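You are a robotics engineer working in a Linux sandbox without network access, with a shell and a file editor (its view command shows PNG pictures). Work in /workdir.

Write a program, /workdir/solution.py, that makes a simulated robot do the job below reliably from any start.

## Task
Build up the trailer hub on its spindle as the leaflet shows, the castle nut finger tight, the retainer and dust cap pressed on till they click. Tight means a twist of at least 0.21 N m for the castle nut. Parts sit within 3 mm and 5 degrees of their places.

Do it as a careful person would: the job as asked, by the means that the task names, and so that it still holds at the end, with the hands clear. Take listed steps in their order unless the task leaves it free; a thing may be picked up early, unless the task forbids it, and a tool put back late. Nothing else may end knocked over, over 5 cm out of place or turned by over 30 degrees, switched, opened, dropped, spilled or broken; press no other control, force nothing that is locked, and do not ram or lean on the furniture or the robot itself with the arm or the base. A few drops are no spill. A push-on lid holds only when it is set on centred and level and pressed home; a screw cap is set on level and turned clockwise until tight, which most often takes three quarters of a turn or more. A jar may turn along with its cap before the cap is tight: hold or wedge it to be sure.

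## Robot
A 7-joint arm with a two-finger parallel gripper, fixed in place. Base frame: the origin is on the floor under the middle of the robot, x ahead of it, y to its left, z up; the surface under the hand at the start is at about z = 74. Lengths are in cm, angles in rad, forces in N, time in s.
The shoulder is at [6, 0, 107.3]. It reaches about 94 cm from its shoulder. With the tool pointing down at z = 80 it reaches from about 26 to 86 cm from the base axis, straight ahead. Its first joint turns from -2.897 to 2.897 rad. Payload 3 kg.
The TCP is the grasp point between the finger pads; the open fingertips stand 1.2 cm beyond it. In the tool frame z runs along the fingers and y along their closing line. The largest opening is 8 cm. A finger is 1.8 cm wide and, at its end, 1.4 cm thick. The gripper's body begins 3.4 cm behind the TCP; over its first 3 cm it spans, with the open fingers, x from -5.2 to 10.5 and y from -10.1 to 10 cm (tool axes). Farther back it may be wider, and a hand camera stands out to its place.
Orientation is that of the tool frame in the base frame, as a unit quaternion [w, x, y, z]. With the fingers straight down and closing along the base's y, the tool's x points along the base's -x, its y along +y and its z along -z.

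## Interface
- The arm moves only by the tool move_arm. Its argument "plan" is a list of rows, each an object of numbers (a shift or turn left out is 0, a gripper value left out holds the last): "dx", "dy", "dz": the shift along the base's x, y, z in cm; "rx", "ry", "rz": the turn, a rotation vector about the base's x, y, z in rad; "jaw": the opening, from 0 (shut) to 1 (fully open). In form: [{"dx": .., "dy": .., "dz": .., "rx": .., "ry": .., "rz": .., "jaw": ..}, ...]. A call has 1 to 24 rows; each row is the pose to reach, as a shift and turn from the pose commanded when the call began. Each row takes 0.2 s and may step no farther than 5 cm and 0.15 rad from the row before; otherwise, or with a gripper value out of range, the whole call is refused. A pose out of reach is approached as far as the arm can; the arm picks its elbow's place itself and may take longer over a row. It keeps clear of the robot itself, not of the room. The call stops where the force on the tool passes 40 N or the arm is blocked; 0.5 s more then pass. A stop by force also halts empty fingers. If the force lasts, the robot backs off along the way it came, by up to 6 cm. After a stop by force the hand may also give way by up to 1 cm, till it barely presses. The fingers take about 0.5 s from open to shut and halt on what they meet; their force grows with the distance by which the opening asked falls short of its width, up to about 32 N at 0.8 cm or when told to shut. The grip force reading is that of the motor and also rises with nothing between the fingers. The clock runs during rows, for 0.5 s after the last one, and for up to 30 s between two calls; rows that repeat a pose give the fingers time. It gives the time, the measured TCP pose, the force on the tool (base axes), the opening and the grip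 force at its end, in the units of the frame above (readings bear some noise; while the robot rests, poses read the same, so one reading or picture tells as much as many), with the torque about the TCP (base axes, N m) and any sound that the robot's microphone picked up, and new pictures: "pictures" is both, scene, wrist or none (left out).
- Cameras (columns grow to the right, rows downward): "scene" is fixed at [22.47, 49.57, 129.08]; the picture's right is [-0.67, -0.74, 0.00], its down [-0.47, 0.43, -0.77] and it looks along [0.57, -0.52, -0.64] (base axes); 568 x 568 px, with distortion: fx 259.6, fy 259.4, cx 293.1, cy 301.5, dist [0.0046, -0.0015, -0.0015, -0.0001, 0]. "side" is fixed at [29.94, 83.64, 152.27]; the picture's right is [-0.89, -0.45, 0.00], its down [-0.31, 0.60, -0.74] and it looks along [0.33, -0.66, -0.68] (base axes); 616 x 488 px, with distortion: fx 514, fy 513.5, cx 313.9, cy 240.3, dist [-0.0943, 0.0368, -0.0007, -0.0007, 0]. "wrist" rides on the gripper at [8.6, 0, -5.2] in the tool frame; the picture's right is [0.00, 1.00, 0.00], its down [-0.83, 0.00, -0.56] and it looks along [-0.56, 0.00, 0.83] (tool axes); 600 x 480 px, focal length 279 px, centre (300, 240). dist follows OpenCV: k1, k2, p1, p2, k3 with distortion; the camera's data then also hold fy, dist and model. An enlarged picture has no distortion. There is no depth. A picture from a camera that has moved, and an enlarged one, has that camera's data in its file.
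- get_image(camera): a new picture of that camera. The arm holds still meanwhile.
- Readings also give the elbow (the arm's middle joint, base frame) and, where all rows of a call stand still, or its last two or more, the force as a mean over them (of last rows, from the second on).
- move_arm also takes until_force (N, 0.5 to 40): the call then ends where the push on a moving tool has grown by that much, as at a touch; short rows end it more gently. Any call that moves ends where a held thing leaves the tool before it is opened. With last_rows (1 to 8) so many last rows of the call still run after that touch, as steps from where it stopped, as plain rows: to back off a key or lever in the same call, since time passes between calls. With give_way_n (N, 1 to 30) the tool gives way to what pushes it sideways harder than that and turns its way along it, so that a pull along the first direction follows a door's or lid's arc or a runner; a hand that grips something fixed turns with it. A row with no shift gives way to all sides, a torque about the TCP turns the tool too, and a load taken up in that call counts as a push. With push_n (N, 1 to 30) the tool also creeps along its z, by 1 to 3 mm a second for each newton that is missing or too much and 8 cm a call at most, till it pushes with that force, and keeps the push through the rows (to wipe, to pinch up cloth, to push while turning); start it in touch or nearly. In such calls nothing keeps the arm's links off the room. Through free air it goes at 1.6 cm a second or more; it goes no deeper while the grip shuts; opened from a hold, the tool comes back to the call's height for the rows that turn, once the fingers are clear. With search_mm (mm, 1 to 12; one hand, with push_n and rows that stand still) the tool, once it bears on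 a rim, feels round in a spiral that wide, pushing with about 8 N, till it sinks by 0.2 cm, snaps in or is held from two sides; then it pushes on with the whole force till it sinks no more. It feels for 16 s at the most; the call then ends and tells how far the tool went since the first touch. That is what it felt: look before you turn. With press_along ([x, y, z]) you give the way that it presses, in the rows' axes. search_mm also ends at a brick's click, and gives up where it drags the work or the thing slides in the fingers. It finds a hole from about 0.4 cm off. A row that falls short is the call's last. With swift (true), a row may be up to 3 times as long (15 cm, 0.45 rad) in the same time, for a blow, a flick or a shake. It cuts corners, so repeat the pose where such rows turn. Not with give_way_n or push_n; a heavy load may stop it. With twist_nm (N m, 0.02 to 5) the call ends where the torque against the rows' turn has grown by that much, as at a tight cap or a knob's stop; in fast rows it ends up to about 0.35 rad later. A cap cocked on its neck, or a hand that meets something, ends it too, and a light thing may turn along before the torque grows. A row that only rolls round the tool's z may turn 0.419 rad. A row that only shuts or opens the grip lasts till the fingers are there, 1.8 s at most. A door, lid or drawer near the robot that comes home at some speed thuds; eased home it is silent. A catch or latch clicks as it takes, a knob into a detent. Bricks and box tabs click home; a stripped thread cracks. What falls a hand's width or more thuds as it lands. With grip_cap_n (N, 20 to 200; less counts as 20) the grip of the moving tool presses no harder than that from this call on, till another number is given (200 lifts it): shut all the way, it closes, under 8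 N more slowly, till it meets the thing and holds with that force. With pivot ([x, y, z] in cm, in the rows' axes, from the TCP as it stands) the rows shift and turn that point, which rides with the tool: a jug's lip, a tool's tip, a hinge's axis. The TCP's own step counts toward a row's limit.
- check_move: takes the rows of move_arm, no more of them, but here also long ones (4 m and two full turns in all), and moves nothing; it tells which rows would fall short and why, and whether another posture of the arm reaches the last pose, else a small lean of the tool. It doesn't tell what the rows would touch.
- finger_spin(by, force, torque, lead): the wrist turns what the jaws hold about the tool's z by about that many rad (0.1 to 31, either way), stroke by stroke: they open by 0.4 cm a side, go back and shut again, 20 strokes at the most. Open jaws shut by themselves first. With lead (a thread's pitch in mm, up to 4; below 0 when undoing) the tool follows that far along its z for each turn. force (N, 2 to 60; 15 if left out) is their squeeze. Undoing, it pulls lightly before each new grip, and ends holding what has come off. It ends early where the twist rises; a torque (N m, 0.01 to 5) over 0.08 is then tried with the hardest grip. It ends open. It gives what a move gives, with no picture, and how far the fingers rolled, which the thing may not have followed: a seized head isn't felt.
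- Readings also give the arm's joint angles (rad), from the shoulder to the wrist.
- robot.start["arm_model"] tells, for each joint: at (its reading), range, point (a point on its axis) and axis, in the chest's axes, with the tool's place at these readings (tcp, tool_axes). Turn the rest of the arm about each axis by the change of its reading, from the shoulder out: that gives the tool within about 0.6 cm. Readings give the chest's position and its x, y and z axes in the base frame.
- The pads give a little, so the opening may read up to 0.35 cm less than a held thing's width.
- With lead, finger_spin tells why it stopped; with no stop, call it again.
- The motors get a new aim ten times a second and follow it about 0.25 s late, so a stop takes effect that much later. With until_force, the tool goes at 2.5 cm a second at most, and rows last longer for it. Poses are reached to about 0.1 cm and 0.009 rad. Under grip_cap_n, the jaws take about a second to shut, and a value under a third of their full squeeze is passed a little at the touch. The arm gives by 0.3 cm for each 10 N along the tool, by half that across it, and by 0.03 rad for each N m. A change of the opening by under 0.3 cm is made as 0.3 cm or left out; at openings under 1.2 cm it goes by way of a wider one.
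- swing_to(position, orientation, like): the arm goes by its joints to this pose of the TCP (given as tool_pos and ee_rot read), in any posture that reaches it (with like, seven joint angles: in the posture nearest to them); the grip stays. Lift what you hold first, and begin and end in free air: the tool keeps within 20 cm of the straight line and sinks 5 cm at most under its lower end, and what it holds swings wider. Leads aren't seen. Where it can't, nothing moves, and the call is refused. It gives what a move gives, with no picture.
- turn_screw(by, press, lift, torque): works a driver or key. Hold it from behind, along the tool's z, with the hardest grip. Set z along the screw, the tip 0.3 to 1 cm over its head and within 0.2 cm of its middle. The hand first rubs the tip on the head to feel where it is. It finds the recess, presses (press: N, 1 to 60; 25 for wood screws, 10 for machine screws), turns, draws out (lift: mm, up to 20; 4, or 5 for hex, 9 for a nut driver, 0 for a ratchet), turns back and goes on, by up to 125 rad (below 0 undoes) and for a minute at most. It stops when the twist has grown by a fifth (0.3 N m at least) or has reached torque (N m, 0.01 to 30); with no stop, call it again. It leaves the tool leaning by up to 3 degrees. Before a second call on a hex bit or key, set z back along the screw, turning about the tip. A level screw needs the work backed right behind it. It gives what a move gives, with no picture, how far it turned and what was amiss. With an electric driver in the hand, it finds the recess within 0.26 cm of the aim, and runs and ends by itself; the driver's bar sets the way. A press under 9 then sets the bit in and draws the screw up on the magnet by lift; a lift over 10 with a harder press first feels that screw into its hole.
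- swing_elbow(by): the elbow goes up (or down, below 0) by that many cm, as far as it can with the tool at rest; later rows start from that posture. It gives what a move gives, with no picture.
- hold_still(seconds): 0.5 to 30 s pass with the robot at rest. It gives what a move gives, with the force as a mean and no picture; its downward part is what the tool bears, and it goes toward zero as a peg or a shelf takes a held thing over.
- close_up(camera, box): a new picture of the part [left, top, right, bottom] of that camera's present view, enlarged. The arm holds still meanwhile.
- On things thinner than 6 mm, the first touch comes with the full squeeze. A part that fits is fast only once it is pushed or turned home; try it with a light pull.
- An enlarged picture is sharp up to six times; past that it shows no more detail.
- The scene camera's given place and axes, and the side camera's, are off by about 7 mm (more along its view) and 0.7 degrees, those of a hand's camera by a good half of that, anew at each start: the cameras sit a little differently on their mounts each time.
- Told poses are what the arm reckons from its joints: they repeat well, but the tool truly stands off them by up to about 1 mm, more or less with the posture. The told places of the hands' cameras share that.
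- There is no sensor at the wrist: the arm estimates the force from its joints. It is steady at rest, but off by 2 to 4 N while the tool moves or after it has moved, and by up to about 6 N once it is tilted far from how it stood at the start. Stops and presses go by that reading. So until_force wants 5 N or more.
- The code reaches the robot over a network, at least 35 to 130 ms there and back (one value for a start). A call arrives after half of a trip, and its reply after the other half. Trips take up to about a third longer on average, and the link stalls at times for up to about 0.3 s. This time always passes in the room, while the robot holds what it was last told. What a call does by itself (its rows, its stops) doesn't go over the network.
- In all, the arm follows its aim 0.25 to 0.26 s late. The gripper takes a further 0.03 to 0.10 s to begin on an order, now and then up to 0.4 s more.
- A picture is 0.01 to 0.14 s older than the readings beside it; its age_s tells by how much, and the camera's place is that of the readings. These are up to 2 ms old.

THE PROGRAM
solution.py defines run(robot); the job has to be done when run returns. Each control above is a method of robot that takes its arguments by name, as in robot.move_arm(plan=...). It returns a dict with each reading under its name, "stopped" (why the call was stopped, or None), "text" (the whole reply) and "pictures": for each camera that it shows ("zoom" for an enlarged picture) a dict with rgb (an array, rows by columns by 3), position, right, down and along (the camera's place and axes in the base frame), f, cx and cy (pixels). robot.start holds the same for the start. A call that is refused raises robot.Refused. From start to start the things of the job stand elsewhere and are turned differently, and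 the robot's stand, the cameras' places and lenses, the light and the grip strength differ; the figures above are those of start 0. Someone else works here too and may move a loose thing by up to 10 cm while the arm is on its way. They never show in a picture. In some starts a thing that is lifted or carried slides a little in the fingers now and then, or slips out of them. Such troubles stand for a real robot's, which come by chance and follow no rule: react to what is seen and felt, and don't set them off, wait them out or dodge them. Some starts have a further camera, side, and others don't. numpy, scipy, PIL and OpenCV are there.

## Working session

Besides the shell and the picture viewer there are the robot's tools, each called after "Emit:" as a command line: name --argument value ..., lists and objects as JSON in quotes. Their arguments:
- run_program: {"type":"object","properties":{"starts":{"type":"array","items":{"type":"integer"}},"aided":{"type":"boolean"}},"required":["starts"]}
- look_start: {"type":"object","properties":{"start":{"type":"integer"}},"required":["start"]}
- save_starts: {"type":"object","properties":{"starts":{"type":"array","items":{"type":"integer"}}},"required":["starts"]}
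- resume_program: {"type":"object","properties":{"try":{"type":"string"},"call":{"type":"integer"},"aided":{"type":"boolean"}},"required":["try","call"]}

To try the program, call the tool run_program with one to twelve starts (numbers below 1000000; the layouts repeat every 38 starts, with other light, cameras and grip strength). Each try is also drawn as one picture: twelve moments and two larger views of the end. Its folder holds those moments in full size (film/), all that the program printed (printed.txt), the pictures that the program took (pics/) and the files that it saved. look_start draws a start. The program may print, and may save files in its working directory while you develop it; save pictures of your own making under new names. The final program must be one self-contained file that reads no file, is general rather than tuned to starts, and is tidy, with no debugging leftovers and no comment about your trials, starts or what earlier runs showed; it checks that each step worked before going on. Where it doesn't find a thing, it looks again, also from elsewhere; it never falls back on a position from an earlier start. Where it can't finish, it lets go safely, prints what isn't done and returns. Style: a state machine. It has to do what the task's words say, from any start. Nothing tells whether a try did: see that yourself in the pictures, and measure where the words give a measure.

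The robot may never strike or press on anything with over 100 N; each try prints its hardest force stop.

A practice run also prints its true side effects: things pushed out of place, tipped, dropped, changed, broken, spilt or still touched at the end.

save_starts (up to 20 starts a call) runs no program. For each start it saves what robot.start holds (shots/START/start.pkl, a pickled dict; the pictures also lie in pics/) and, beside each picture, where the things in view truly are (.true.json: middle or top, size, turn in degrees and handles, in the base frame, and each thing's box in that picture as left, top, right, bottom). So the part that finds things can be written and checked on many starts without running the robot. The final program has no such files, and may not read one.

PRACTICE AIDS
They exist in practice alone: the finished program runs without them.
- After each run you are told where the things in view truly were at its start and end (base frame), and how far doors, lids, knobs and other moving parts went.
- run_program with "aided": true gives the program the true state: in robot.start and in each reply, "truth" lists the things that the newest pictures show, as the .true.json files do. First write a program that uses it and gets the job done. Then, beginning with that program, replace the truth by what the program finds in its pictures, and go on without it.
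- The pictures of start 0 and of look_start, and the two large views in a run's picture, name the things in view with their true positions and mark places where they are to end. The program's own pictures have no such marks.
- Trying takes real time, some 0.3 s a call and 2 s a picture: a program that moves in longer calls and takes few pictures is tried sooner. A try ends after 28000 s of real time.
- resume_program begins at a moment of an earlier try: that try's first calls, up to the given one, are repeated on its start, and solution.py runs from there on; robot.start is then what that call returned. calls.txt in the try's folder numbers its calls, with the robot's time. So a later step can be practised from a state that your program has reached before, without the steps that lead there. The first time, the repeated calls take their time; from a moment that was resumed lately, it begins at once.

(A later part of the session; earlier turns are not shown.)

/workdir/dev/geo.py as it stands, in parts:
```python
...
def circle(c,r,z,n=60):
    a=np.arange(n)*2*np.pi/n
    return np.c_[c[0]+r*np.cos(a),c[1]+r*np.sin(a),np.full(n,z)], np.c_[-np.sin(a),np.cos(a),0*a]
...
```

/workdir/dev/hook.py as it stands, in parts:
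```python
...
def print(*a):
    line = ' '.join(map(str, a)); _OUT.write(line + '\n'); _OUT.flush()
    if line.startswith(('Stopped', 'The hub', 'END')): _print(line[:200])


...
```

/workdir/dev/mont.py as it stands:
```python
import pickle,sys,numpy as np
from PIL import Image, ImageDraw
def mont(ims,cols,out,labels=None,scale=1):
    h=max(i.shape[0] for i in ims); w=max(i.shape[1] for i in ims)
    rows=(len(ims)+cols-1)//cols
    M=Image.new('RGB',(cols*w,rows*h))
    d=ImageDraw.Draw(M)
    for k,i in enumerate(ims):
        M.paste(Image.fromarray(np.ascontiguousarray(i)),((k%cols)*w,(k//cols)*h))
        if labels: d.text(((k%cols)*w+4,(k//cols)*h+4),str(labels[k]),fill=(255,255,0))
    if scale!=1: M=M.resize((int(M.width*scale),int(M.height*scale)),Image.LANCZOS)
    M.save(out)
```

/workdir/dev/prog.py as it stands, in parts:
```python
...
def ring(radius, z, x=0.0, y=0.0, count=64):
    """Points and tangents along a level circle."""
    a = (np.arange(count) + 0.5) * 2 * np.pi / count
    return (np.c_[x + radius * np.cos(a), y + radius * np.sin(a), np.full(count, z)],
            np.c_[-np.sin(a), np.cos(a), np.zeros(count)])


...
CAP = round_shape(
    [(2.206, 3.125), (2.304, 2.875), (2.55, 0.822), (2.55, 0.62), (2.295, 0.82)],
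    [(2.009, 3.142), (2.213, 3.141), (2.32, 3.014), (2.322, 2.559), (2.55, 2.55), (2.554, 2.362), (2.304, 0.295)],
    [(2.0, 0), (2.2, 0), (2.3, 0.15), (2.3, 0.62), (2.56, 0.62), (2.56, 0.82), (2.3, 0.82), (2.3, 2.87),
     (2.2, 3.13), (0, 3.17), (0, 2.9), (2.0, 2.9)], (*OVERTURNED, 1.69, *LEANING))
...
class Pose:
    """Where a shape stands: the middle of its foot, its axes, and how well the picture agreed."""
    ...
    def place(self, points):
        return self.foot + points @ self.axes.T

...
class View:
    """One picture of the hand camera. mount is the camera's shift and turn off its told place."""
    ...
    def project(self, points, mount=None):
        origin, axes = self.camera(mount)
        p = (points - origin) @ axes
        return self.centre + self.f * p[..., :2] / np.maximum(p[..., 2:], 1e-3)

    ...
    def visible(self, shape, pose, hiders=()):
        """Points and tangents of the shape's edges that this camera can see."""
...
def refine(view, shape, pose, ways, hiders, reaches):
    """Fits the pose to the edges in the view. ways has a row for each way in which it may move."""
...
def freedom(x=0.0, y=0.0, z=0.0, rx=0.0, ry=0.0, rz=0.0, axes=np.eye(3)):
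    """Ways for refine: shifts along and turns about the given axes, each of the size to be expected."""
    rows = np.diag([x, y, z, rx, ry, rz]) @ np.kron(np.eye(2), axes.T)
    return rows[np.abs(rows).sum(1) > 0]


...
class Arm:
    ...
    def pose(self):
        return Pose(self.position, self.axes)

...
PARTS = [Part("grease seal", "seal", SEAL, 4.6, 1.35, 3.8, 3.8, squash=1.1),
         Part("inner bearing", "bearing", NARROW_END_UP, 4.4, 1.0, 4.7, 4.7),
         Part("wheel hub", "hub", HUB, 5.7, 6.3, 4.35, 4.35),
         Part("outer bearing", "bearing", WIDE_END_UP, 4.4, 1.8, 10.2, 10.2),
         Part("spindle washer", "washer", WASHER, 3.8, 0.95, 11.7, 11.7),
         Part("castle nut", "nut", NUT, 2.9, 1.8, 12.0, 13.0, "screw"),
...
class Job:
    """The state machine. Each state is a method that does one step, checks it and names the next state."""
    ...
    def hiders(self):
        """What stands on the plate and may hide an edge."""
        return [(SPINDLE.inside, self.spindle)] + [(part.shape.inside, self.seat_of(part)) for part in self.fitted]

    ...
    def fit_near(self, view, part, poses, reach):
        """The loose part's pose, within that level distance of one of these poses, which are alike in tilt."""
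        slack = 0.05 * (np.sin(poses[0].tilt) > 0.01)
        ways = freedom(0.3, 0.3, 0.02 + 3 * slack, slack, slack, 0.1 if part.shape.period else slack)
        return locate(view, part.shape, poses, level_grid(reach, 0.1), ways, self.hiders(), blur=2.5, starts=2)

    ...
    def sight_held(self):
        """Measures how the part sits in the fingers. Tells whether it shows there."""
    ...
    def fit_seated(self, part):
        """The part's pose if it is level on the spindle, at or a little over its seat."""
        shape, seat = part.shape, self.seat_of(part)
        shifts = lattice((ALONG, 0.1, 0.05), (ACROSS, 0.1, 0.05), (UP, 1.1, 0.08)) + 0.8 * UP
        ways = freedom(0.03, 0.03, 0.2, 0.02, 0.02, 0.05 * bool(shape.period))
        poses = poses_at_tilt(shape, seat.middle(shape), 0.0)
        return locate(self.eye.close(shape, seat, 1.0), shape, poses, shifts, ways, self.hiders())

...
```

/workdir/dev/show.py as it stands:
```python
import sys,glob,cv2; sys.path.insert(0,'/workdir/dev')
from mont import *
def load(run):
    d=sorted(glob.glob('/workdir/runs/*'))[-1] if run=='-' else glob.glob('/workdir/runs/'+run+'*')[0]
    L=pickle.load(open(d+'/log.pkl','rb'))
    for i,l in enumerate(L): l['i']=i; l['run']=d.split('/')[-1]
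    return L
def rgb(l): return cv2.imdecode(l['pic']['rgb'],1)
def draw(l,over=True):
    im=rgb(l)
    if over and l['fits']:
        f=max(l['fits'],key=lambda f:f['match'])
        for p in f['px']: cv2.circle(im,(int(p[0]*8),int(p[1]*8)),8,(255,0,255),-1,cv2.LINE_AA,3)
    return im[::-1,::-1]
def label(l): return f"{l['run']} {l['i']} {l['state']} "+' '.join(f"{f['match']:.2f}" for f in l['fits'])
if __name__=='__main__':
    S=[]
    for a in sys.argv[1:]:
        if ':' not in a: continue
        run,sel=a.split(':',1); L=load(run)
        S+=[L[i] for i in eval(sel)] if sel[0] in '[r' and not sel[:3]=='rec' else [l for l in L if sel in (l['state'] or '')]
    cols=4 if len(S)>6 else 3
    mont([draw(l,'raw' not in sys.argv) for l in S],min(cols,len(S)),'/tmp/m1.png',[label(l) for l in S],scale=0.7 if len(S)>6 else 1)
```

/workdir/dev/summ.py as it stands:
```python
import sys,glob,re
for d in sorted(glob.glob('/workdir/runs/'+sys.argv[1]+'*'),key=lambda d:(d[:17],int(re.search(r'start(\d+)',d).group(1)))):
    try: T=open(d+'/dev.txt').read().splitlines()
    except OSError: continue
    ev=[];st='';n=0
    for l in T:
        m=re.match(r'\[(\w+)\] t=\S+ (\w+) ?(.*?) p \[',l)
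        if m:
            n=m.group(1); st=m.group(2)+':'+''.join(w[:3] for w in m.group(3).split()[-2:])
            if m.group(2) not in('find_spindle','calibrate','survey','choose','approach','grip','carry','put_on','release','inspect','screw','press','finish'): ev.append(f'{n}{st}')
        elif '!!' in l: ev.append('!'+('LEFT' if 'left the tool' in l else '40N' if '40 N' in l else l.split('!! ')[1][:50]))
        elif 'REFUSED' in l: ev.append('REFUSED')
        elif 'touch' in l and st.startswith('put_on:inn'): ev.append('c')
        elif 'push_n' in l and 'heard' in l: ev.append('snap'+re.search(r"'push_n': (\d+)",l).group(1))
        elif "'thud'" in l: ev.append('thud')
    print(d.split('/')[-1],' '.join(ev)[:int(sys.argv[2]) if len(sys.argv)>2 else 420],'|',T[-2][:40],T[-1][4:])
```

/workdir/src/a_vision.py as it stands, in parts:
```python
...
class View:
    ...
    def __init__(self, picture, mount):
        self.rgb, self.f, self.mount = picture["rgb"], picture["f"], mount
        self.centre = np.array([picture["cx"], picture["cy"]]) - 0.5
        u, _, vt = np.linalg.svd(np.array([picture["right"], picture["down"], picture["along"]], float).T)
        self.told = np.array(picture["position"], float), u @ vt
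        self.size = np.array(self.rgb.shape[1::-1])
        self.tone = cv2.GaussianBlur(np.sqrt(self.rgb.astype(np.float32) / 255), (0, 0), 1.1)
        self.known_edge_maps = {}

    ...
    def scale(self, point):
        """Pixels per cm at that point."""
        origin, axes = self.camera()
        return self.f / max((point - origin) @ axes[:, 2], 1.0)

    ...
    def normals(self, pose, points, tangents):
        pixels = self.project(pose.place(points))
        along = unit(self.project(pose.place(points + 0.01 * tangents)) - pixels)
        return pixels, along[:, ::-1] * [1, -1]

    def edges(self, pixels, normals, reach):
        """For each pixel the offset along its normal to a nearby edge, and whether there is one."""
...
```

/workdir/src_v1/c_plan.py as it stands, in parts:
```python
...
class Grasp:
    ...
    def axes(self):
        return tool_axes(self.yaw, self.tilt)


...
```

Emit:
run_program --starts '[3,8,10,14,15,19]' --aided true

```text
start 3: the program ran to its end; ended at 423 s after 281 calls; force stops 0; side effects: none; picture: runs/041_start3/film.png
truly, at the start (base frame, cm): grease seal middle [26.3, 52.5, 74.4], turned 145.0 degrees; taper bearing middle [45.5, 38.4, 74.7], turned -41.0 degrees; wheel hub middle [42.9, 67.7, 78.0], turned 139.0 degrees; taper bearing middle [61.6, 29.0, 74.8], turned 113.0 degrees; spindle washer middle [78.9, 23.4, 75.7], turned 103.0 degrees; castle nut middle [80.2, 47.1, 74.9], turned -51.0 degrees; nut retainer middle [53.2, 33.1, 74.5], turned -17.0 degrees; dust cap middle [70.0, 35.1, 75.6], turned -154.0 degrees
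truly, at the end (base frame, cm): grease seal middle [58.7, 44.5, 78.2], turned 107.0 degrees; taper bearing middle [58.7, 44.5, 79.5], turned -45.0 degrees; wheel hub middle [58.7, 44.5, 82.4], turned 130.0 degrees; taper bearing middle [58.7, 44.6, 85.0], turned 80.0 degrees; spindle washer middle [58.7, 44.6, 85.9], turned 131.0 degrees; castle nut middle [80.2, 47.7, 74.9], turned -46.0 degrees; nut retainer middle [53.2, 33.1, 74.5], turned -17.0 degrees; dust cap middle [69.8, 34.9, 75.6], turned -154.0 degrees
Stopped: the castle nut couldn't be fitted. Not fitted: castle nut, nut retainer, dust cap.
END t 423.4 calls 281 pictures 85 cpu 41

start 8: the program ran to its end; ended at 540 s after 240 calls; force stops 0; side effects: none; picture: runs/041_start8/film.png
truly, at the start (base frame, cm): grease seal middle [52.7, 11.4, 74.4], turned -64.0 degrees; taper bearing middle [55.0, 28.3, 74.7], turned 18.0 degrees; wheel hub middle [70.4, 41.4, 78.0], turned -16.0 degrees; taper bearing middle [52.9, -3.3, 74.8], turned 120.0 degrees; spindle washer middle [57.0, -21.9, 75.7], turned 120.0 degrees; castle nut middle [61.1, -4.2, 74.9], turned 19.0 degrees; nut retainer middle [69.3, -26.5, 74.5], turned -132.0 degrees; dust cap middle [70.0, -10.8, 75.6], turned 87.0 degrees; washer rest middle [57.0, -21.9, 74.8], turned 30.0 degrees
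truly, at the end (base frame, cm): grease seal middle [63.0, 10.0, 78.2], turned -74.0 degrees; taper bearing middle [63.0, 10.0, 79.5], turned 0.0 degrees; wheel hub middle [63.0, 10.0, 82.4], turned -80.0 degrees; taper bearing middle [63.0, 10.0, 85.0], turned 117.0 degrees; spindle washer middle [62.9, 10.0, 85.9], turned 102.0 degrees; castle nut middle [63.0, 10.0, 86.9], turned -32.0 degrees; nut retainer middle [63.0, 10.0, 88.0], turned -97.0 degrees; dust cap middle [63.0, 10.0, 87.4], turned 106.0 degrees; leaflet middle [92.3, 0.3, 87.3], turned -90.0 degrees
The hub is built up.
END t 540.0 calls 240 pictures 67 cpu 179

start 10: the program ran to its end; ended at 552 s after 232 calls; force stops 0; side effects: none; picture: runs/041_start10/film.png
truly, at the start (base frame, cm): grease seal middle [58.0, 22.2, 74.4], turned -117.0 degrees; taper bearing middle [76.1, 50.4, 74.7], turned -69.0 degrees; wheel hub middle [55.4, 45.6, 78.0], turned 165.0 degrees; taper bearing middle [70.3, 17.5, 74.8], turned 108.0 degrees; spindle washer middle [70.6, 5.8, 75.7], turned 112.0 degrees; castle nut middle [83.3, 13.8, 74.9], turned -22.0 degrees; nut retainer middle [48.6, 14.6, 74.5], turned -137.0 degrees; dust cap middle [70.3, -4.7, 75.6], turned 35.0 degrees
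truly, at the end (base frame, cm): grease seal middle [73.0, 30.0, 78.2], turned -113.0 degrees; taper bearing middle [73.0, 30.0, 79.5], turned 95.0 degrees; wheel hub middle [73.0, 30.0, 82.4], turned 113.0 degrees; taper bearing middle [73.0, 30.0, 85.0], turned 64.0 degrees; spindle washer middle [72.9, 30.0, 85.9], turned 116.0 degrees; castle nut middle [73.0, 30.0, 86.9], turned 28.0 degrees; nut retainer middle [73.0, 30.0, 88.0], turned -132.0 degrees; dust cap middle [73.0, 30.0, 87.5], turned 63.0 degrees; leaflet middle [100.2, 30.3, 87.3], turned -89.0 degrees; washer rest middle [70.6, 5.8, 74.8], turned 22.0 degrees
The hub is built up.
END t 552.3 calls 232 pictures 64 cpu 183

start 14: the program ran to its end; ended at 588 s after 312 calls; force stops 0; side effects: none; picture: runs/041_start14/film.png
truly, at the start (base frame, cm): grease seal middle [55.6, 35.5, 74.4], turned -74.0 degrees; taper bearing middle [79.9, 24.6, 74.7], turned -159.0 degrees; wheel hub middle [73.3, 37.9, 78.0], turned -127.0 degrees; taper bearing middle [58.7, -0.2, 74.8], turned 125.0 degrees; spindle washer middle [69.2, -3.9, 75.7], turned 106.0 degrees; castle nut middle [51.1, 20.2, 74.9], turned -121.0 degrees; nut retainer middle [70.5, 10.0, 74.5], turned -119.0 degrees; dust cap middle [37.9, 0.0, 75.6], turned 163.0 degrees
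truly, at the end (base frame, cm): grease seal middle [63.0, 20.0, 78.2], turned -81.0 degrees; taper bearing middle [63.0, 20.0, 79.5], turned -135.0 degrees; wheel hub middle [63.0, 20.0, 82.4], turned -161.0 degrees; taper bearing middle [63.0, 20.0, 85.0], turned 137.0 degrees; spindle washer middle [63.0, 20.1, 85.9], turned 113.0 degrees; castle nut middle [63.0, 20.0, 86.9], turned -84.0 degrees; nut retainer middle [63.0, 20.0, 88.0], turned -110.0 degrees; dust cap middle [63.0, 20.0, 87.4], turned -178.0 degrees; leaflet middle [95.4, 19.5, 87.3], turned -92.0 degrees; washer rest middle [69.2, -3.9, 74.8], turned 16.0 degrees
The hub is built up.
END t 588.4 calls 312 pictures 83 cpu 62

start 15: the program ran to its end; ended at 609 s after 324 calls; force stops 0; side effects: none; picture: runs/041_start15/film.png
truly, at the start (base frame, cm): grease seal middle [46.6, 38.4, 74.4], turned 101.0 degrees; taper bearing middle [72.8, 32.4, 74.7], turned -28.0 degrees; wheel hub middle [53.2, 21.0, 78.0], turned 45.0 degrees; taper bearing middle [51.1, 2.7, 74.8], turned 68.0 degrees; spindle washer middle [60.1, 2.9, 75.7], turned 119.0 degrees; castle nut middle [74.0, 25.5, 74.9], turned 44.0 degrees; nut retainer middle [71.2, 11.6, 74.5], turned -52.0 degrees; dust cap middle [70.8, -2.8, 75.6], turned -162.0 degrees; washer rest middle [60.1, 2.9, 74.8], turned 29.0 degrees
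truly, at the end (base frame, cm): grease seal middle [63.0, 20.0, 78.2], turned -177.0 degrees; taper bearing middle [63.0, 20.0, 79.5], turned 23.0 degrees; wheel hub middle [63.1, 20.0, 82.4], turned -71.0 degrees; taper bearing middle [63.0, 20.0, 85.0], turned 85.0 degrees; spindle washer middle [63.0, 20.0, 85.9], turned 94.0 degrees; castle nut middle [63.0, 20.0, 86.9], turned 97.0 degrees; nut retainer middle [63.0, 20.0, 88.0], turned -162.0 degrees; dust cap middle [63.1, 20.0, 87.4], turned -141.0 degrees; washer rest middle [60.1, 2.9, 74.8], turned 29.0 degrees; leaflet middle [91.8, 20.1, 87.3], turned -85.0 degrees
The hub is built up.
END t 608.9 calls 324 pictures 86 cpu 54

start 19: the program ran to its end; ended at 559 s after 263 calls; force stops 0; side effects: none; picture: runs/041_start19/film.png
truly, at the start (base frame, cm): grease seal middle [68.0, 38.6, 74.4], turned 10.0 degrees; taper bearing middle [59.1, 20.1, 74.7], turned 85.0 degrees; wheel hub middle [72.4, 18.3, 78.0], turned -57.0 degrees; taper bearing middle [67.1, -14.6, 74.8], turned 104.0 degrees; spindle washer middle [58.3, -24.3, 75.7], turned 94.0 degrees; castle nut middle [55.7, 7.7, 74.9], turned -90.0 degrees; nut retainer middle [68.4, -38.4, 74.5], turned -141.0 degrees; dust cap middle [75.7, 0.5, 75.6], turned 152.0 degrees
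truly, at the end (base frame, cm): grease seal middle [63.0, 0.0, 78.2], turned -16.0 degrees; taper bearing middle [63.0, 0.0, 79.5], turned 90.0 degrees; wheel hub middle [63.0, 0.0, 82.4], turned -90.0 degrees; taper bearing middle [63.0, 0.0, 85.0], turned 17.0 degrees; spindle washer middle [62.9, 0.0, 85.9], turned 92.0 degrees; castle nut middle [63.0, 0.0, 86.9], turned 18.0 degrees; nut retainer middle [63.0, 0.0, 88.0], turned -105.0 degrees; dust cap middle [63.0, 0.0, 87.4], turned -32.0 degrees; leaflet middle [94.3, 1.6, 87.3], turned -89.0 degrees; washer rest middle [58.3, -24.3, 74.8], turned 4.0 degrees
The hub is built up.
END t 559.1 calls 263 pictures 76 cpu 78
```

```bash
cd /workdir && python dev/summ.py 041 700; grep -n -A32 "choose spindle washer" runs/041_start3/dev.txt | tail -3; awk '/approach castle nut/{c++} c>=1' runs/041_start3/dev.txt | grep -v "fit\[\|survey\|choose" | cut -c1-170 | head -50
```

```text
041_start3 !Interrupted the part isn't there 55recover:innbea !Interrupted the fingers met something 154recover:casnut !Interrupted stopped in row 12: the force on the to 164recover:casnut !Interrupted the fingers met something 177recover:casnut 192set_down:casnut !LEFT 193recover:casnut !Interrupted stopped in row 12: the arm was blocked 204recover:casnut !Interrupted the fingers met something 219recover:casnut !Interrupted stopped in row 1: the arm was blocked  233recover:casnut !Interrupted stopped in row 1: the arm was blocked  247recover:casnut !Interrupted the fingers met something 261recover:casnut !Interrupted stopped in row 1: the arm was blocked; 274recover:casnut !GiveUp the castle nut could | Stopped: the castle nut couldn't be fitt t 423.4 calls 281 pictures 85 cpu 41
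041_start8 159set_down:casnut snap30 snap20 | The hub is built up. t 540.0 calls 240 pictures 67 cpu 179
041_start10 60set_down:innbea snap30 snap10 | The hub is built up. t 552.3 calls 232 pictures 64 cpu 183
041_start14 67set_down:whehub c 111set_down:casnut 131set_down:nutret snap30 snap20 | The hub is built up. t 588.4 calls 312 pictures 83 cpu 62
041_start15 !Interrupted the part isn't there 33recover:gresea 92set_down:casnut thud !LEFT 93recover:casnut 108set_down:casnut thud !LEFT 110recover:casnut 125set_down:nutret 212set_down:casnut !LEFT 213recover:casnut 228set_down:casnut thud !LEFT 272recover:nutret snap30 snap10 | The hub is built up. t 608.9 calls 324 pictures 86 cpu 54
041_start19 c 83set_down:casnut snap30 !LEFT 224recover:duscap snap20 | The hub is built up. t 559.1 calls 263 pictures 76 cpu 78
130-[179] t=256.9 survey castle nut p [79.91 46.82 92.99] op 5.22
131-    fit[57] NUT [80.18 47.09 74.  ] tilt 0.0 m 0.83 err [-0.02 -0.01 -0.01] true tilt 0
132-[182] t=260.1 choose castle nut p [ 41.7   27.57 109.92] op 5.22
[146] t=208.1 approach castle nut p [ 41.78  27.6  109.97] op 6.1
    grasp roll 0.38 tilt 0.58 shift [-0.47 -0.65  0.91] cost 34.9 direct False
[150] t=213.9 grip castle nut p [79.69 46.48 82.75] op 4.88
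      154 move_arm {'until_force': 6.0} p [79.78, 46.47, 77.26] F [-0.3, -1.4, 3.4] op 4.88 {"row 4: touch; the commanded pose now lies on the row's line, as far 
   !! Interrupted the fingers met something
[154] t=220.0 recover castle nut p [79.78 46.47 77.26] op 4.88
[159] t=225.7 approach castle nut p [ 41.78  27.63 109.95] op 5.22
    grasp roll 0.38 tilt 0.58 shift [-0.47 -0.65  0.91] cost 41.0 direct False
[163] t=231.7 grip castle nut p [79.66 46.42 82.73] op 4.88
      164 move_arm {'until_force': 8} p [79.79, 46.47, 77.45] F [0.9, 0.3, 2.3] op 4.88 {"row 12: touch; the commanded pose now lies on the row's line, as far
   !! Interrupted stopped in row 12: the force on the tool changed by as much as was asked; the commanded pose now lies on the row's line, as far along as the tool got
[164] t=235.8 recover castle nut p [79.79 46.47 77.45] op 4.88
[169] t=241.5 approach castle nut p [ 41.83  27.61 110.  ] op 5.22
    grasp roll 0.11 tilt 0.50 shift [-0.62 -0.5   0.91] cost 46.6 direct False
[173] t=248.1 grip castle nut p [79.58 46.61 82.84] op 4.88
      177 move_arm {'until_force': 6.0} p [79.93, 46.81, 77.29] F [-0.3, 1.5, -0.2] op 4.88 {'row 6: the arm was blocked'}
   !! Interrupted the fingers met something
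[177] t=254.4 recover castle nut p [79.93 46.81 77.29] op 4.88
[182] t=260.1 approach castle nut p [ 41.7   27.57 109.92] op 5.22
    grasp roll 0.38 tilt 0.58 shift [-0.47 -0.65  0.91] cost 50.2 direct False
[186] t=266.6 grip castle nut p [79.69 46.41 82.8 ] op 4.88
[192] t=275.1 set_down castle nut p [79.84 46.47 77.67] op 3.07 held [ 0.27 -0.    1.92] [-0.55  0.   -0.84]
      193 move_arm {} p [79.8, 46.51, 87.92] F [-1.5, 2.3, 1.8] op 0.0 {'row 4: the held thing left the tool'}
   !! Interrupted stopped in row 4: the held thing left the tool; the commanded pose is now the measured one
[193] t=276.6 recover castle nut p [79.8  46.51 87.92] op 0.0 held [ 0.27 -0.    1.92] [-0.55  0.   -0.84]
[198] t=281.9 approach castle nut p [ 41.72  27.56 110.02] op 5.25
    grasp roll -2.95 tilt -0.55 shift [-0.58 -0.55  0.91] cost 42.8 direct False
[203] t=291.9 grip castle nut p [79.57 47.09 82.84] op 4.96
      204 move_arm {'until_force': 8} p [79.87, 47.2, 78.06] F [1.7, -0.6, 0.2] op 4.96 {'row 12: the arm was blocked (forearm on something outside)'}
   !! Interrupted stopped in row 12: the arm was blocked (forearm on something outside); the commanded pose is now the measured one
[204] t=295.7 recover castle nut p [79.87 47.2  78.06] op 4.96
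[210] t=305.6 approach castle nut p [ 41.72  27.61 109.99] op 5.25
    grasp roll -2.95 tilt -0.55 shift [-0.58 -0.55  0.91] cost 49.1 direct False
[215] t=315.3 grip castle nut p [79.55 47.1  82.81] op 4.96
      219 move_arm {'until_force': 6.0} p [80.08, 47.31, 78.0] F [1.4, 0.5, 0.9] op 4.96 {'row 1: the arm was blocked (forearm on something outside)'}
   !! Interrupted the fingers met something
[219] t=320.4 recover castle nut p [80.08 47.31 78.  ] op 4.96
[225] t=329.8 approach castle nut p [ 41.74  27.61 109.92] op 5.25
    grasp roll -2.95 tilt -0.55 shift [-0.58 -0.55  0.91] cost 54.8 direct False
[230] t=339.6 grip castle nut p [79.59 47.13 82.81] op 4.96
      233 move_arm {} p [79.97, 47.23, 77.88] F [-0.2, 1.2, 1.9] op 4.96 {'row 1: the arm was blocked (forearm on something outside)'}
   !! Interrupted stopped in row 1: the arm was blocked (forearm on something outside); the commanded pose is now the measured one
[233] t=344.2 recover castle nut p [79.97 47.23 77.88] op 4.96
[239] t=354.2 approach castle nut p [ 41.76  27.6  109.94] op 5.25
    grasp roll -2.95 tilt -0.55 shift [-0.58 -0.55  0.91] cost 60.3 direct False
[244] t=364.4 grip castle nut p [79.6  47.18 82.73] op 4.96
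      247 move_arm {} p [80.03, 47.33, 77.94] F [0.9, 2.4, 0.4] op 4.96 {'row 1: the arm was blocked (forearm on something outside)'}
   !! Interrupted stopped in row 1: the arm was blocked (forearm on something outside); the commanded pose is now the measured one
[247] t=369.1 recover castle nut p [80.03 47.33 77.94] op 4.96
[253] t=379.0 approach castle nut p [ 41.66  27.59 109.92] op 5.25
```

```bash
cd /workdir && ls runs/041_start3/film runs/041_start3/pics | head -30; python dev/show.py "041_start3:[46,47,48,49,50,58,59,60]"; sed -n 1,3p runs/041_start3/calls.txt | cut -c1-300; grep -n "^15[3-5]\|^192\|^193" runs/041_start3/calls.txt | cut -c1-400
```

```text
runs/041_start3/film:
00_0s.png
01_25s.png
02_44s.png
03_67s.png
04_92s.png
05_119s.png
06_146s.png
07_183s.png
08_230s.png
09_288s.png
10_343s.png
11_423s.png

runs/041_start3/pics:
000_scene.json
000_scene.png
000_side.json
000_side.png
000_wrist.json
000_wrist.png
001_wrist.json
001_wrist.png
002_wrist.json
002_wrist.png
003_zoom.json
003_zoom.png
006_zoom.json
006_zoom.png
008_zoom.json
1 0.1 s get_image
2 0.2 s get_image
3 0.4 s close_up
153:153 218.6 s move_arm
154:154 220.0 s move_arm
155:155 220.8 s move_arm
192:192 275.1 s move_arm
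193:193 276.6 s move_arm
```

View /workdir/runs/041_start3/film.png

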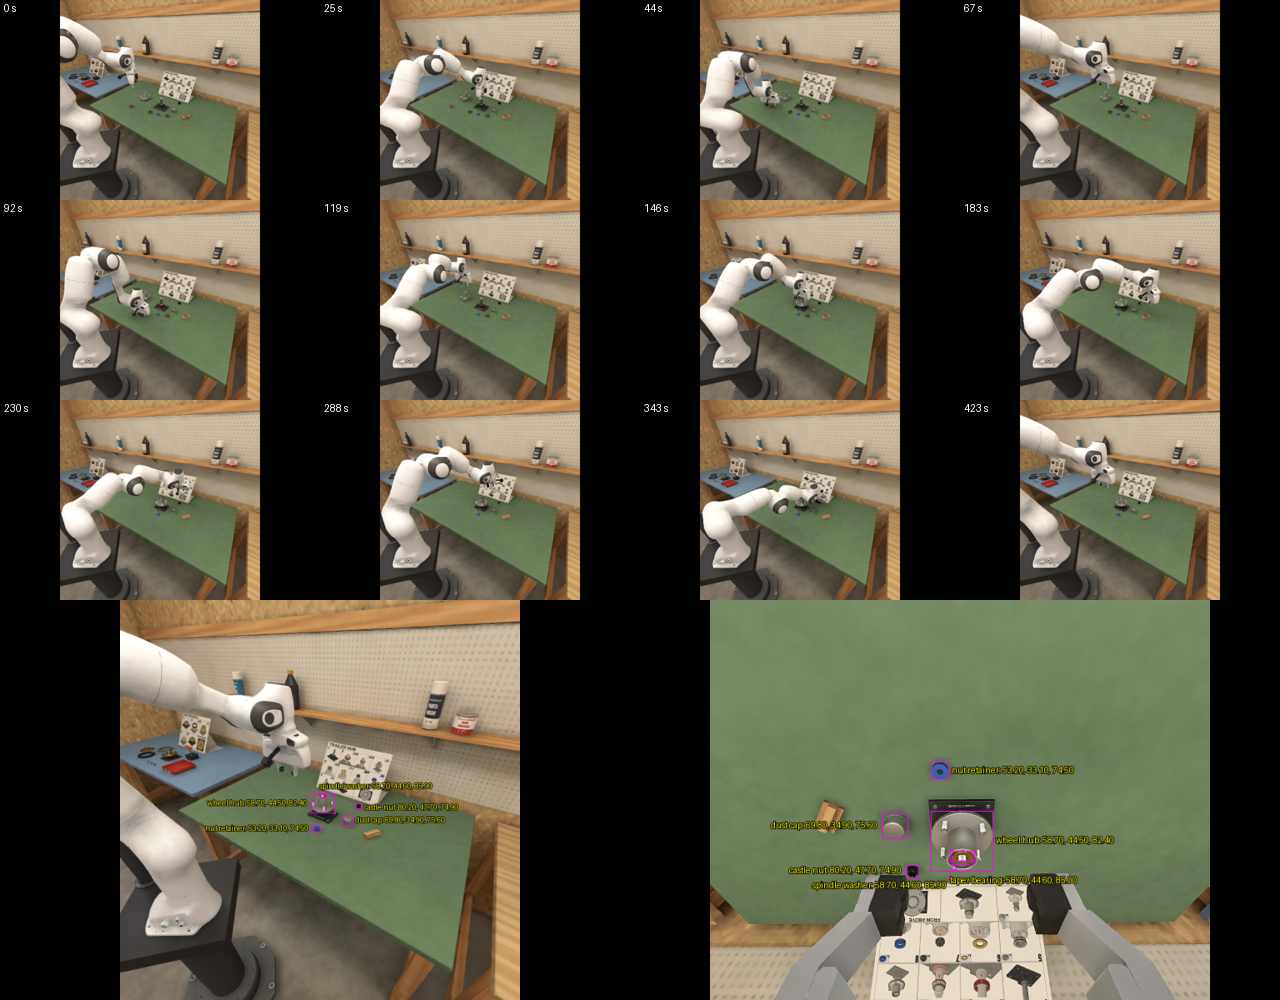

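```bash
cd /workdir && grep -h "fallen\[" runs/041_start*/dev.txt | cut -c1-150 | head -70; grep -n "fit\[\|fallen\[" runs/041_start8/dev.txt | sed -n 8,36p | cut -c1-130
```

```text
    fallen[60] CAP [70.44 -4.72 74.6 ] tilt 19.4 m 0.57 err [-0.39  0.01  0.49] true tilt 0
    fallen[79] CAP [37.9  -0.05 74.29] tilt 8.3 m 0.66 err [-0.23 -0.05  0.26] true tilt 0
    fallen[82] CAP [70.6  -2.67 74.15] tilt 5.1 m 0.55 err [-0.06  0.13  0.13] true tilt 0
    fallen[33] HUB [72.03 17.99 74.41] tilt 8.2 m 0.17 err [-1.9  -8.47  0.37] true tilt 0
    fallen[61] CAP [76.04  0.46 74.24] tilt 4.7 m 0.58 err [ 0.21 -0.05  0.22] true tilt 0
    fallen[67] CAP [ 82.25 -18.62  76.62] tilt 98.4 m 0.31 err [  6.94 -17.6    0.78] true tilt 0
    fallen[68] CAP [84.41 28.47 76.62] tilt 92.9 m 0.31 err [ 7.94 29.35  0.94] true tilt 0
    fallen[69] CAP [ 84.2  -33.49  76.6 ] tilt 98.1 m 0.16 err [  7.47 -35.17   0.78] true tilt 0
    fallen[72] CAP [75.99  0.42 74.21] tilt 5.0 m 0.60 err [ 0.15 -0.07  0.19] true tilt 0
    fallen[63] CAP [ 69.87 -10.71  74.15] tilt 4.4 m 0.55 err [-0.01  0.08  0.13] true tilt 0
12:    fit[10] SEAL [52.72 11.45 74.01] tilt 0.0 m 0.75 err [0.02 0.05 0.06] true tilt 0
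13:    fit[11] RETAINER [ 69.31 -26.29  74.  ] tilt 0.0 m 0.84 err [0.01 0.21 0.02] true tilt 0
14:    fit[12] WASHER [ 57.06 -21.74  75.61] tilt 0.0 m 0.89 err [0.06 0.16 0.06] true tilt 0
15:    fit[13] HUB [70.38 41.42 74.01] tilt 0.0 m 0.83 err [-0.02  0.02  0.01] true tilt 0
16:    fit[14] NUT [61.13 -4.1  74.  ] tilt 0.0 m 0.86 err [ 0.03  0.1  -0.01] true tilt 0
17:    fit[15] CAP [ 70.01 -10.64  74.01] tilt 0.0 m 0.65 err [ 0.01  0.16 -0.01] true tilt 0
18:    fit[16] NARROW_END_UP [52.99 -3.22 74.  ] tilt 0.0 m 0.39 err [ 0.09  0.08 -0.05] true tilt 180
19:    fit[16] WIDE_END_UP [52.99 -3.22 74.  ] tilt 0.0 m 0.82 err [ 0.09  0.08 -0.05] true tilt 180
20:    fit[17] NARROW_END_UP [55.02 28.3  74.01] tilt 0.0 m 0.87 err [0.02 0.   0.06] true tilt 0
24:    fit[18] SEAL [52.69 11.44 73.99] tilt 0.0 m 0.86 err [-0.01  0.04  0.04] true tilt 0
27:    fit[19] SEAL [52.66 11.42 73.96] tilt 0.0 m 0.95 err [-0.04  0.02  0.01] true tilt 0
29:    fit[20] SEAL [62.91  9.98 90.71] tilt 0.8 m 0.94 err [-0.08 -0.02  0.06] true tilt 0
33:    fit[21] SEAL [62.95 10.08 77.88] tilt 0.2 m 0.87 err [-0.04  0.08  0.13] true tilt 0
37:    fit[23] NARROW_END_UP [55.05 28.32 73.99] tilt 0.0 m 0.92 err [0.05 0.02 0.04] true tilt 0
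40:    fit[24] NARROW_END_UP [55.03 28.31 73.94] tilt 0.0 m 0.97 err [ 0.03  0.01 -0.01] true tilt 0
43:    fit[25] NARROW_END_UP [62.95 10.06 90.78] tilt 0.5 m 0.95 err [ 0.04  0.06 -0.07] true tilt 0
47:    fit[26] NARROW_END_UP [63.13 10.06 78.7 ] tilt 2.9 m 0.94 err [ 0.09  0.06 -0.05] true tilt 0
51:    fit[28] HUB [70.43 41.38 73.98] tilt 0.0 m 0.90 err [ 0.03 -0.02 -0.02] true tilt 0
52:    fit[29] HUB [70.43 41.42 73.98] tilt 0.0 m 0.88 err [ 0.03  0.02 -0.02] true tilt 0
55:    fit[30] HUB [70.44 41.36 73.97] tilt 0.0 m 0.94 err [ 0.04 -0.04 -0.03] true tilt 0
57:    fit[31] HUB [63.08 10.04 90.11] tilt 0.3 m 0.94 err [ 0.09  0.02 -0.09] true tilt 0
62:    fit[32] HUB [63.05 10.08 78.29] tilt 0.2 m 0.74 err [ 0.05  0.09 -0.11] true tilt 0
63:    fit[33] HUB [63.04 10.09 78.29] tilt 0.1 m 0.86 err [ 0.05  0.09 -0.11] true tilt 0
64:    fit[34] HUB [63.05 10.06 78.32] tilt 0.2 m 0.70 err [ 0.05  0.07 -0.08] true tilt 0
65:    fit[35] HUB [63.07 10.09 78.31] tilt 0.2 m 0.81 err [ 0.06  0.1  -0.09] true tilt 0
69:    fit[37] WIDE_END_UP [52.94 -3.27 73.99] tilt 0.0 m 0.90 err [ 0.04  0.03 -0.06] true tilt 180
72:    fit[38] WIDE_END_UP [52.96 -3.3  73.95] tilt 0.0 m 0.91 err [ 0.06  0.   -0.1 ] true tilt 180
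74:    fit[39] WIDE_END_UP [63.   10.07 90.29] tilt 0.4 m 0.92 err [-0.    0.08 -0.06] true tilt 180
78:    fit[40] WIDE_END_UP [63.   10.03 84.22] tilt 0.2 m 0.96 err [-0.    0.03 -0.03] true tilt 180
```

```bash
cd /workdir && grep -H "CAP" runs/041_start*/dev.txt | grep -v fallen | sed 's/runs.041_//; s/.dev.txt: */ /' | awk '{print $1,$2,$(NF>12?9:9),$10,$11}' | grep -o "start[0-9]* fit\[[0-9]*\].*m [0-9.]*" | sed 's/ tilt.* m / /; s/ [0-9.]* m / /' | tr '\n' ';'; python dev/show.py "041_start8:[15,63,64,65]" "041_start15:[82,83]" raw
```

```text
start10 fit[15] m 0.70;start10 fit[60] m 0.69;start10 fit[61] m 0.91;start10 fit[62] m 0.91;start10 fit[63] m 0.92;start14 fit[15] m 0.57;start14 fit[79] m 0.70;start14 fit[80] m 0.92;start14 fit[81] m 0.88;start14 fit[82] m 0.85;start15 fit[15] m 0.61;start15 fit[82] m 0.61;start15 fit[83] m 0.89;start15 fit[84] m 0.89;start15 fit[85] m 0.87;start19 fit[15] 0.64;start19 fit[61] m 0.66;start19 fit[62] m 0.92;start19 fit[65] 0.12;start19 fit[68] 0.11;start19 fit[71] m 0.56;start19 fit[72] m 0.68;start19 fit[73] m 0.92;start19 fit[74] m 0.87;start19 fit[75] m 0.87;start3 fit[15] m 0.64;start8 fit[15] 0.65;start8 fit[63] 0.62;start8 fit[64] 0.89;start8 fit[65] m 0.89;start8 fit[66] m 0.89;
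```

View /tmp/m1.png

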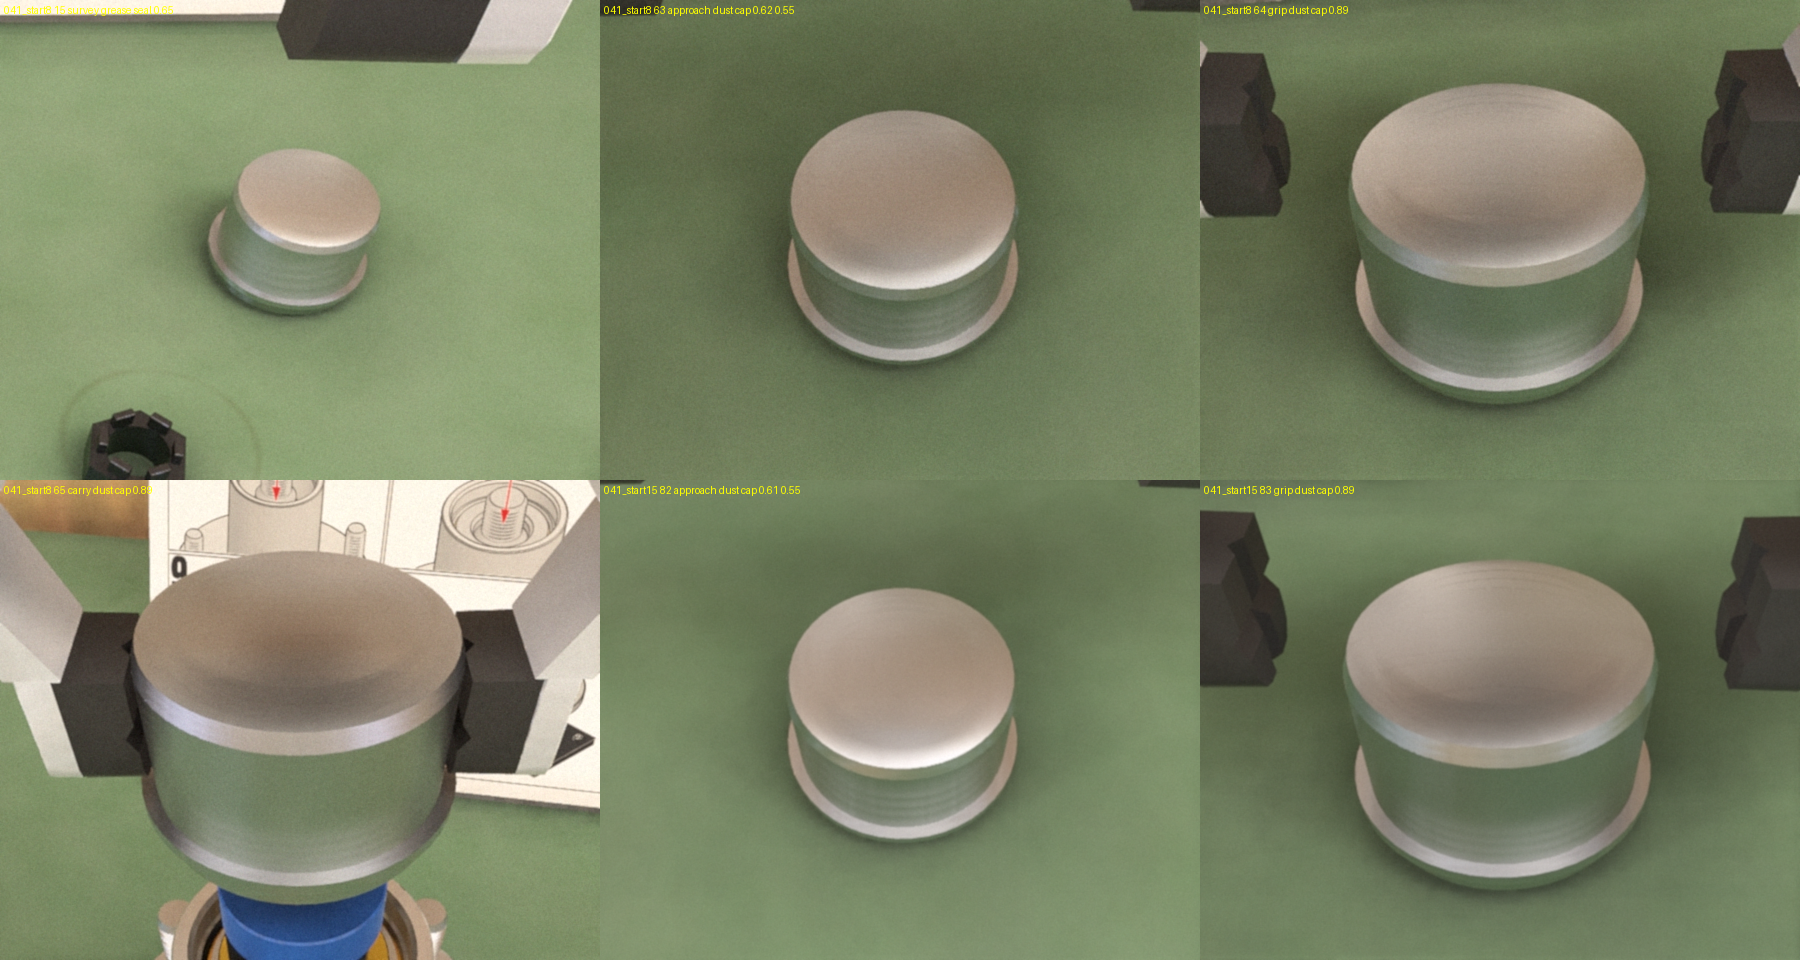

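```bash
cd /workdir && cat > dev/lab.py <<'E'
import sys,importlib,types,time; sys.path.insert(0,'/workdir/dev')
from show import *
from prog import *
import prog
np.set_printoptions(precision=2,suppress=True,linewidth=180)
def view_of(l,mount=None):
    pic=dict(l['pic']); pic['rgb']=rgb(l)
    return View(pic,(l['mount'] if 'mount' in l else l['fits'][0]['mount']) if mount is None else mount)
def hand_of(l): return Pose(np.array(l['p'],float),Rotation.from_quat(np.roll(l['q'],-1)).as_matrix())
def overlay(v,shape,pose,hiders=(),k=1):
    im=cv2.resize(v.rgb,None,fx=k,fy=k,interpolation=cv2.INTER_CUBIC)
    for p in (v.project(pose.place(v.visible(shape,pose,hiders)[0]))+0.5)*k-0.5: cv2.circle(im,(int(p[0]*8),int(p[1]*8)),10,(0,255,255),-1,cv2.LINE_AA,3)
    return im[::-1,::-1]
def job_of(l):
    j=Job.__new__(Job); v=view_of(l)
    j.eye=types.SimpleNamespace(close=lambda *a:v,wide=lambda:v,mount=v.mount)
    h=hand_of(l); j.arm=types.SimpleNamespace(pose=h,opening=l.get('opening'),axes=h.axes,position=h.foot)
    j.failed=[]; j.tries=dict.fromkeys(PARTS,0)
    if 'spindle' in l:
        j.spindle=Pose(*l['spindle']); j.todo=[PARTS[k] for k in l['todo']]; j.part=PARTS[l['part']]
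        j.places={PARTS[k]:Pose(*p) for k,p in l['places'].items()}; j.held=l['held'] and Pose(*l['held'])
        j.leaflet=None if l['leaflet'] is None else Pose(l['leaflet'],j.spindle.axes)
    else:
        j.spindle=Pose(np.array([0,0,74.])); j.todo=list(PARTS); j.places={}
    return j,v
KEY=['seal','bearing','hub','bearing','washer','castle','retainer','cap']
def truth_of(l,part,near):
    ts=[t for t in l['truth'] or [] if KEY[PARTS.index(part)] in t['name'] and 'rest' not in t['name']]
    return min(ts,key=lambda t:np.linalg.norm(near-t['centre'])) if ts else None
def runs(pat): return [d.split('/')[-1] for d in sorted(glob.glob('/workdir/runs/'+pat))]
def load(run):
    L=pickle.load(open('/workdir/runs/'+run+'/log.pkl','rb'))
    for i,l in enumerate(L): l['i']=i; l['run']=run
    return L
E
cat > dev/t.py <<'E'
from lab import *
A=[(2.206, 3.125), (2.304, 2.875), (2.55, 0.822), (2.55, 0.62), (2.295, 0.82)]
cap=PARTS[7]; items=[]
for r in runs('041*'):
    for l in load(r):
        f=[f for f in l['fits'] if f['shape']=='CAP' and f['match']>0.5]
        if f: items.append((l,f[0]))
for name,sel in (('all',[0,1,2,3,4]),('3',[0,2,4]),('4a',[0,1,2,4]),('4b',[0,2,3,4])):
    CAP.above=[np.vstack(c) for c in zip(*[ring(*A[k]) for k in sel])]
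    R={}
    for l,f in items:
        j,v=job_of(l); st=l['state'].split()[0]; p=Pose(f['foot'],f['axes'])
        if st in('survey','approach','grip'): q=j.fit_near(v,cap,[Pose(p.foot)],0.3)
        elif st=='carry': j.sight_held(); q=Pose(j.arm.pose.place(j.held.foot),j.arm.axes@j.held.axes); q.match=refine(v,CAP,q,freedom(.01,.01,.01),j.hiders(),(2,)).match
        else: q=j.fit_seated(cap)
        t=truth_of(l,cap,p.foot)
        R.setdefault(st,[]).append(np.r_[q.match,np.abs(q.foot-p.foot),np.degrees(q.tilt)])
    print(name)
    for st,x in R.items(): x=np.array(x); print('  ',st,'m',np.sort(x[:,0]),'dmax',x[:,1:].max(0))
E
python dev/t.py
```

```text
all
   survey m [0.56 0.56 0.6  0.61 0.64 0.65 0.71] dmax [0.01 0.01 0.01 0.  ]
   approach m [0.72 0.76 0.81 0.85 0.85 0.86] dmax [0.03 0.   0.05 0.  ]
   grip m [0.89 0.89 0.91 0.91 0.92 0.92] dmax [0. 0. 0. 0.]
   carry m [0.87 0.88 0.89 0.89 0.9 ] dmax [0.  0.  0.  0.7]
   inspect m [0.85 0.87 0.87 0.89 0.92] dmax [0.  0.  0.  0.1]
3
   survey m [0.6  0.64 0.64 0.65 0.65 0.66 0.68] dmax [0.02 0.01 0.01 0.  ]
   approach m [0.81 0.85 0.89 0.97 0.99 0.99] dmax [0.02 0.01 0.05 0.  ]
   grip m [0.97 0.97 0.98 0.98 0.98 0.99] dmax [0. 0. 0. 0.]
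   carry m [0.91 0.94 0.95 0.95 0.95] dmax [0.01 0.   0.   0.68]
   inspect m [0.93 0.94 0.94 0.95 0.97] dmax [0.01 0.   0.01 0.16]
4a
   survey m [0.58 0.59 0.63 0.65 0.65 0.65 0.66] dmax [0.01 0.   0.01 0.  ]
   approach m [0.8  0.83 0.87 0.91 0.91 0.92] dmax [0.03 0.   0.05 0.  ]
   grip m [0.93 0.94 0.94 0.95 0.96 0.96] dmax [0. 0. 0. 0.]
   carry m [0.92 0.94 0.95 0.95 0.95] dmax [0.   0.   0.   0.69]
   inspect m [0.88 0.89 0.9  0.9  0.93] dmax [0.   0.   0.   0.11]
4b
   survey m [0.56 0.57 0.61 0.62 0.63 0.64 0.69] dmax [0.01 0.01 0.01 0.  ]
   approach m [0.7  0.74 0.83 0.88 0.9  0.91] dmax [0.02 0.01 0.05 0.  ]
   grip m [0.9  0.91 0.92 0.93 0.93 0.94] dmax [0. 0. 0. 0.]
   carry m [0.86 0.86 0.87 0.89 0.9 ] dmax [0.  0.  0.  0.7]
   inspect m [0.89 0.89 0.9  0.9  0.94] dmax [0.   0.   0.   0.12]
```

```bash
cd /workdir && cat > dev/t.py <<'E'
from lab import *
A=[(2.206, 3.125), (2.55, 0.822), (2.295, 0.82)]
cap=PARTS[7]; items=[]
for r in runs('041*'):
    for l in load(r):
        f=[f for f in l['fits'] if f['shape']=='CAP' and f['match']>0.5]
        if f: items.append((l,f[0]))
CAP.above=[np.vstack(c) for c in zip(*[ring(*a) for a in A])]
for l,f in items:
    j,v=job_of(l); st=l['state'].split()[0]
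    if st not in('survey','approach','grip'): continue
    q=refine(v,CAP,Pose(f['foot']),freedom(.3,.3,.5),(),(6,4,3,2,2)); 
    pts,tg=v.visible(CAP,q); px,n=v.normals(q,pts,tg); o,ok=v.edges(px,n,3)
    print(st,round(v.scale(q.foot)),'z',round(q.foot[2],2),'m',round(q.match,2),[ (round(o[m&ok].mean(),1),round(o[m&ok].std(),1),round(ok[m].mean(),1),m.sum()) for m in [np.abs(np.hypot(pts[:,0],pts[:,1])-a[0])<0.01 for a in A]])
E
python dev/t.py | sed 's/np.float64//g; s/np.int64//g; s/np.float32//g' | sort
```

```text
approach 42 z 74.16 m 0.99 [((0.0), (0.1), (1.0), (64)), ((-0.0), (0.1), (1.0), (36)), ((-0.1), (0.4), (1.0), (30))]
approach 43 z 74.15 m 0.99 [((-0.0), (0.1), (1.0), (64)), ((0.0), (0.1), (1.0), (36)), ((-0.1), (0.4), (1.0), (30))]
approach 43 z 74.17 m 0.98 [((0.0), (0.3), (1.0), (64)), ((-0.0), (0.1), (1.0), (36)), ((-0.0), (0.2), (1.0), (29))]
approach 43 z 74.17 m 1.0 [((0.0), (0.3), (1.0), (64)), ((-0.0), (0.2), (1.0), (36)), ((-0.0), (0.2), (1.0), (29))]
approach 43 z 74.18 m 1.0 [((-0.1), (0.1), (1.0), (64)), ((-0.1), (0.1), (1.0), (36)), ((0.3), (0.4), (1.0), (30))]
approach 43 z 74.18 m 1.0 [((-0.1), (0.2), (1.0), (64)), ((-0.1), (0.2), (1.0), (37)), ((0.3), (0.3), (1.0), (30))]
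grip 53 z 74.03 m 0.97 [((0.1), (0.3), (1.0), (64)), ((-0.1), (0.5), (1.0), (37)), ((-0.3), (0.6), (1.0), (31))]
grip 53 z 74.07 m 0.98 [((-0.0), (0.2), (1.0), (64)), ((-0.1), (0.3), (1.0), (37)), ((0.0), (0.5), (1.0), (31))]
grip 54 z 74.06 m 0.97 [((0.2), (0.4), (1.0), (64)), ((0.0), (0.2), (1.0), (36)), ((-0.4), (0.4), (1.0), (30))]
grip 54 z 74.06 m 0.98 [((0.1), (0.3), (1.0), (64)), ((-0.1), (0.2), (1.0), (36)), ((0.0), (0.4), (1.0), (30))]
grip 55 z 74.05 m 0.98 [((0.0), (0.2), (1.0), (64)), ((-0.0), (0.5), (1.0), (37)), ((-0.2), (0.5), (1.0), (30))]
grip 55 z 74.05 m 0.99 [((0.0), (0.2), (1.0), (64)), ((-0.0), (0.3), (1.0), (37)), ((-0.1), (0.5), (1.0), (30))]
survey 29 z 74.63 m 0.72 [((-0.2), (0.5), (0.9), (64)), ((-0.1), (1.0), (0.8), (40)), ((-0.2), (1.2), (0.7), (34))]
survey 30 z 74.61 m 0.99 [((-0.2), (0.4), (1.0), (64)), ((-0.3), (0.2), (1.0), (41)), ((0.1), (0.5), (1.0), (34))]
survey 30 z 74.69 m 0.99 [((-0.2), (0.2), (1.0), (64)), ((-0.3), (0.2), (1.0), (41)), ((0.2), (0.3), (1.0), (34))]
survey 32 z 74.66 m 1.0 [((-0.1), (0.2), (1.0), (64)), ((-0.2), (0.2), (1.0), (40)), ((0.1), (0.2), (1.0), (34))]
survey 33 z 74.55 m 0.98 [((0.0), (0.2), (1.0), (64)), ((-0.1), (0.6), (1.0), (41)), ((-0.2), (0.2), (1.0), (34))]
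survey 37 z 74.68 m 1.0 [((-0.0), (0.1), (1.0), (64)), ((-0.1), (0.2), (1.0), (40)), ((0.0), (0.4), (1.0), (34))]
survey 45 z 74.75 m 0.99 [((-0.0), (0.1), (1.0), (64)), ((0.0), (0.2), (1.0), (39)), ((-0.2), (0.4), (1.0), (33))]
```

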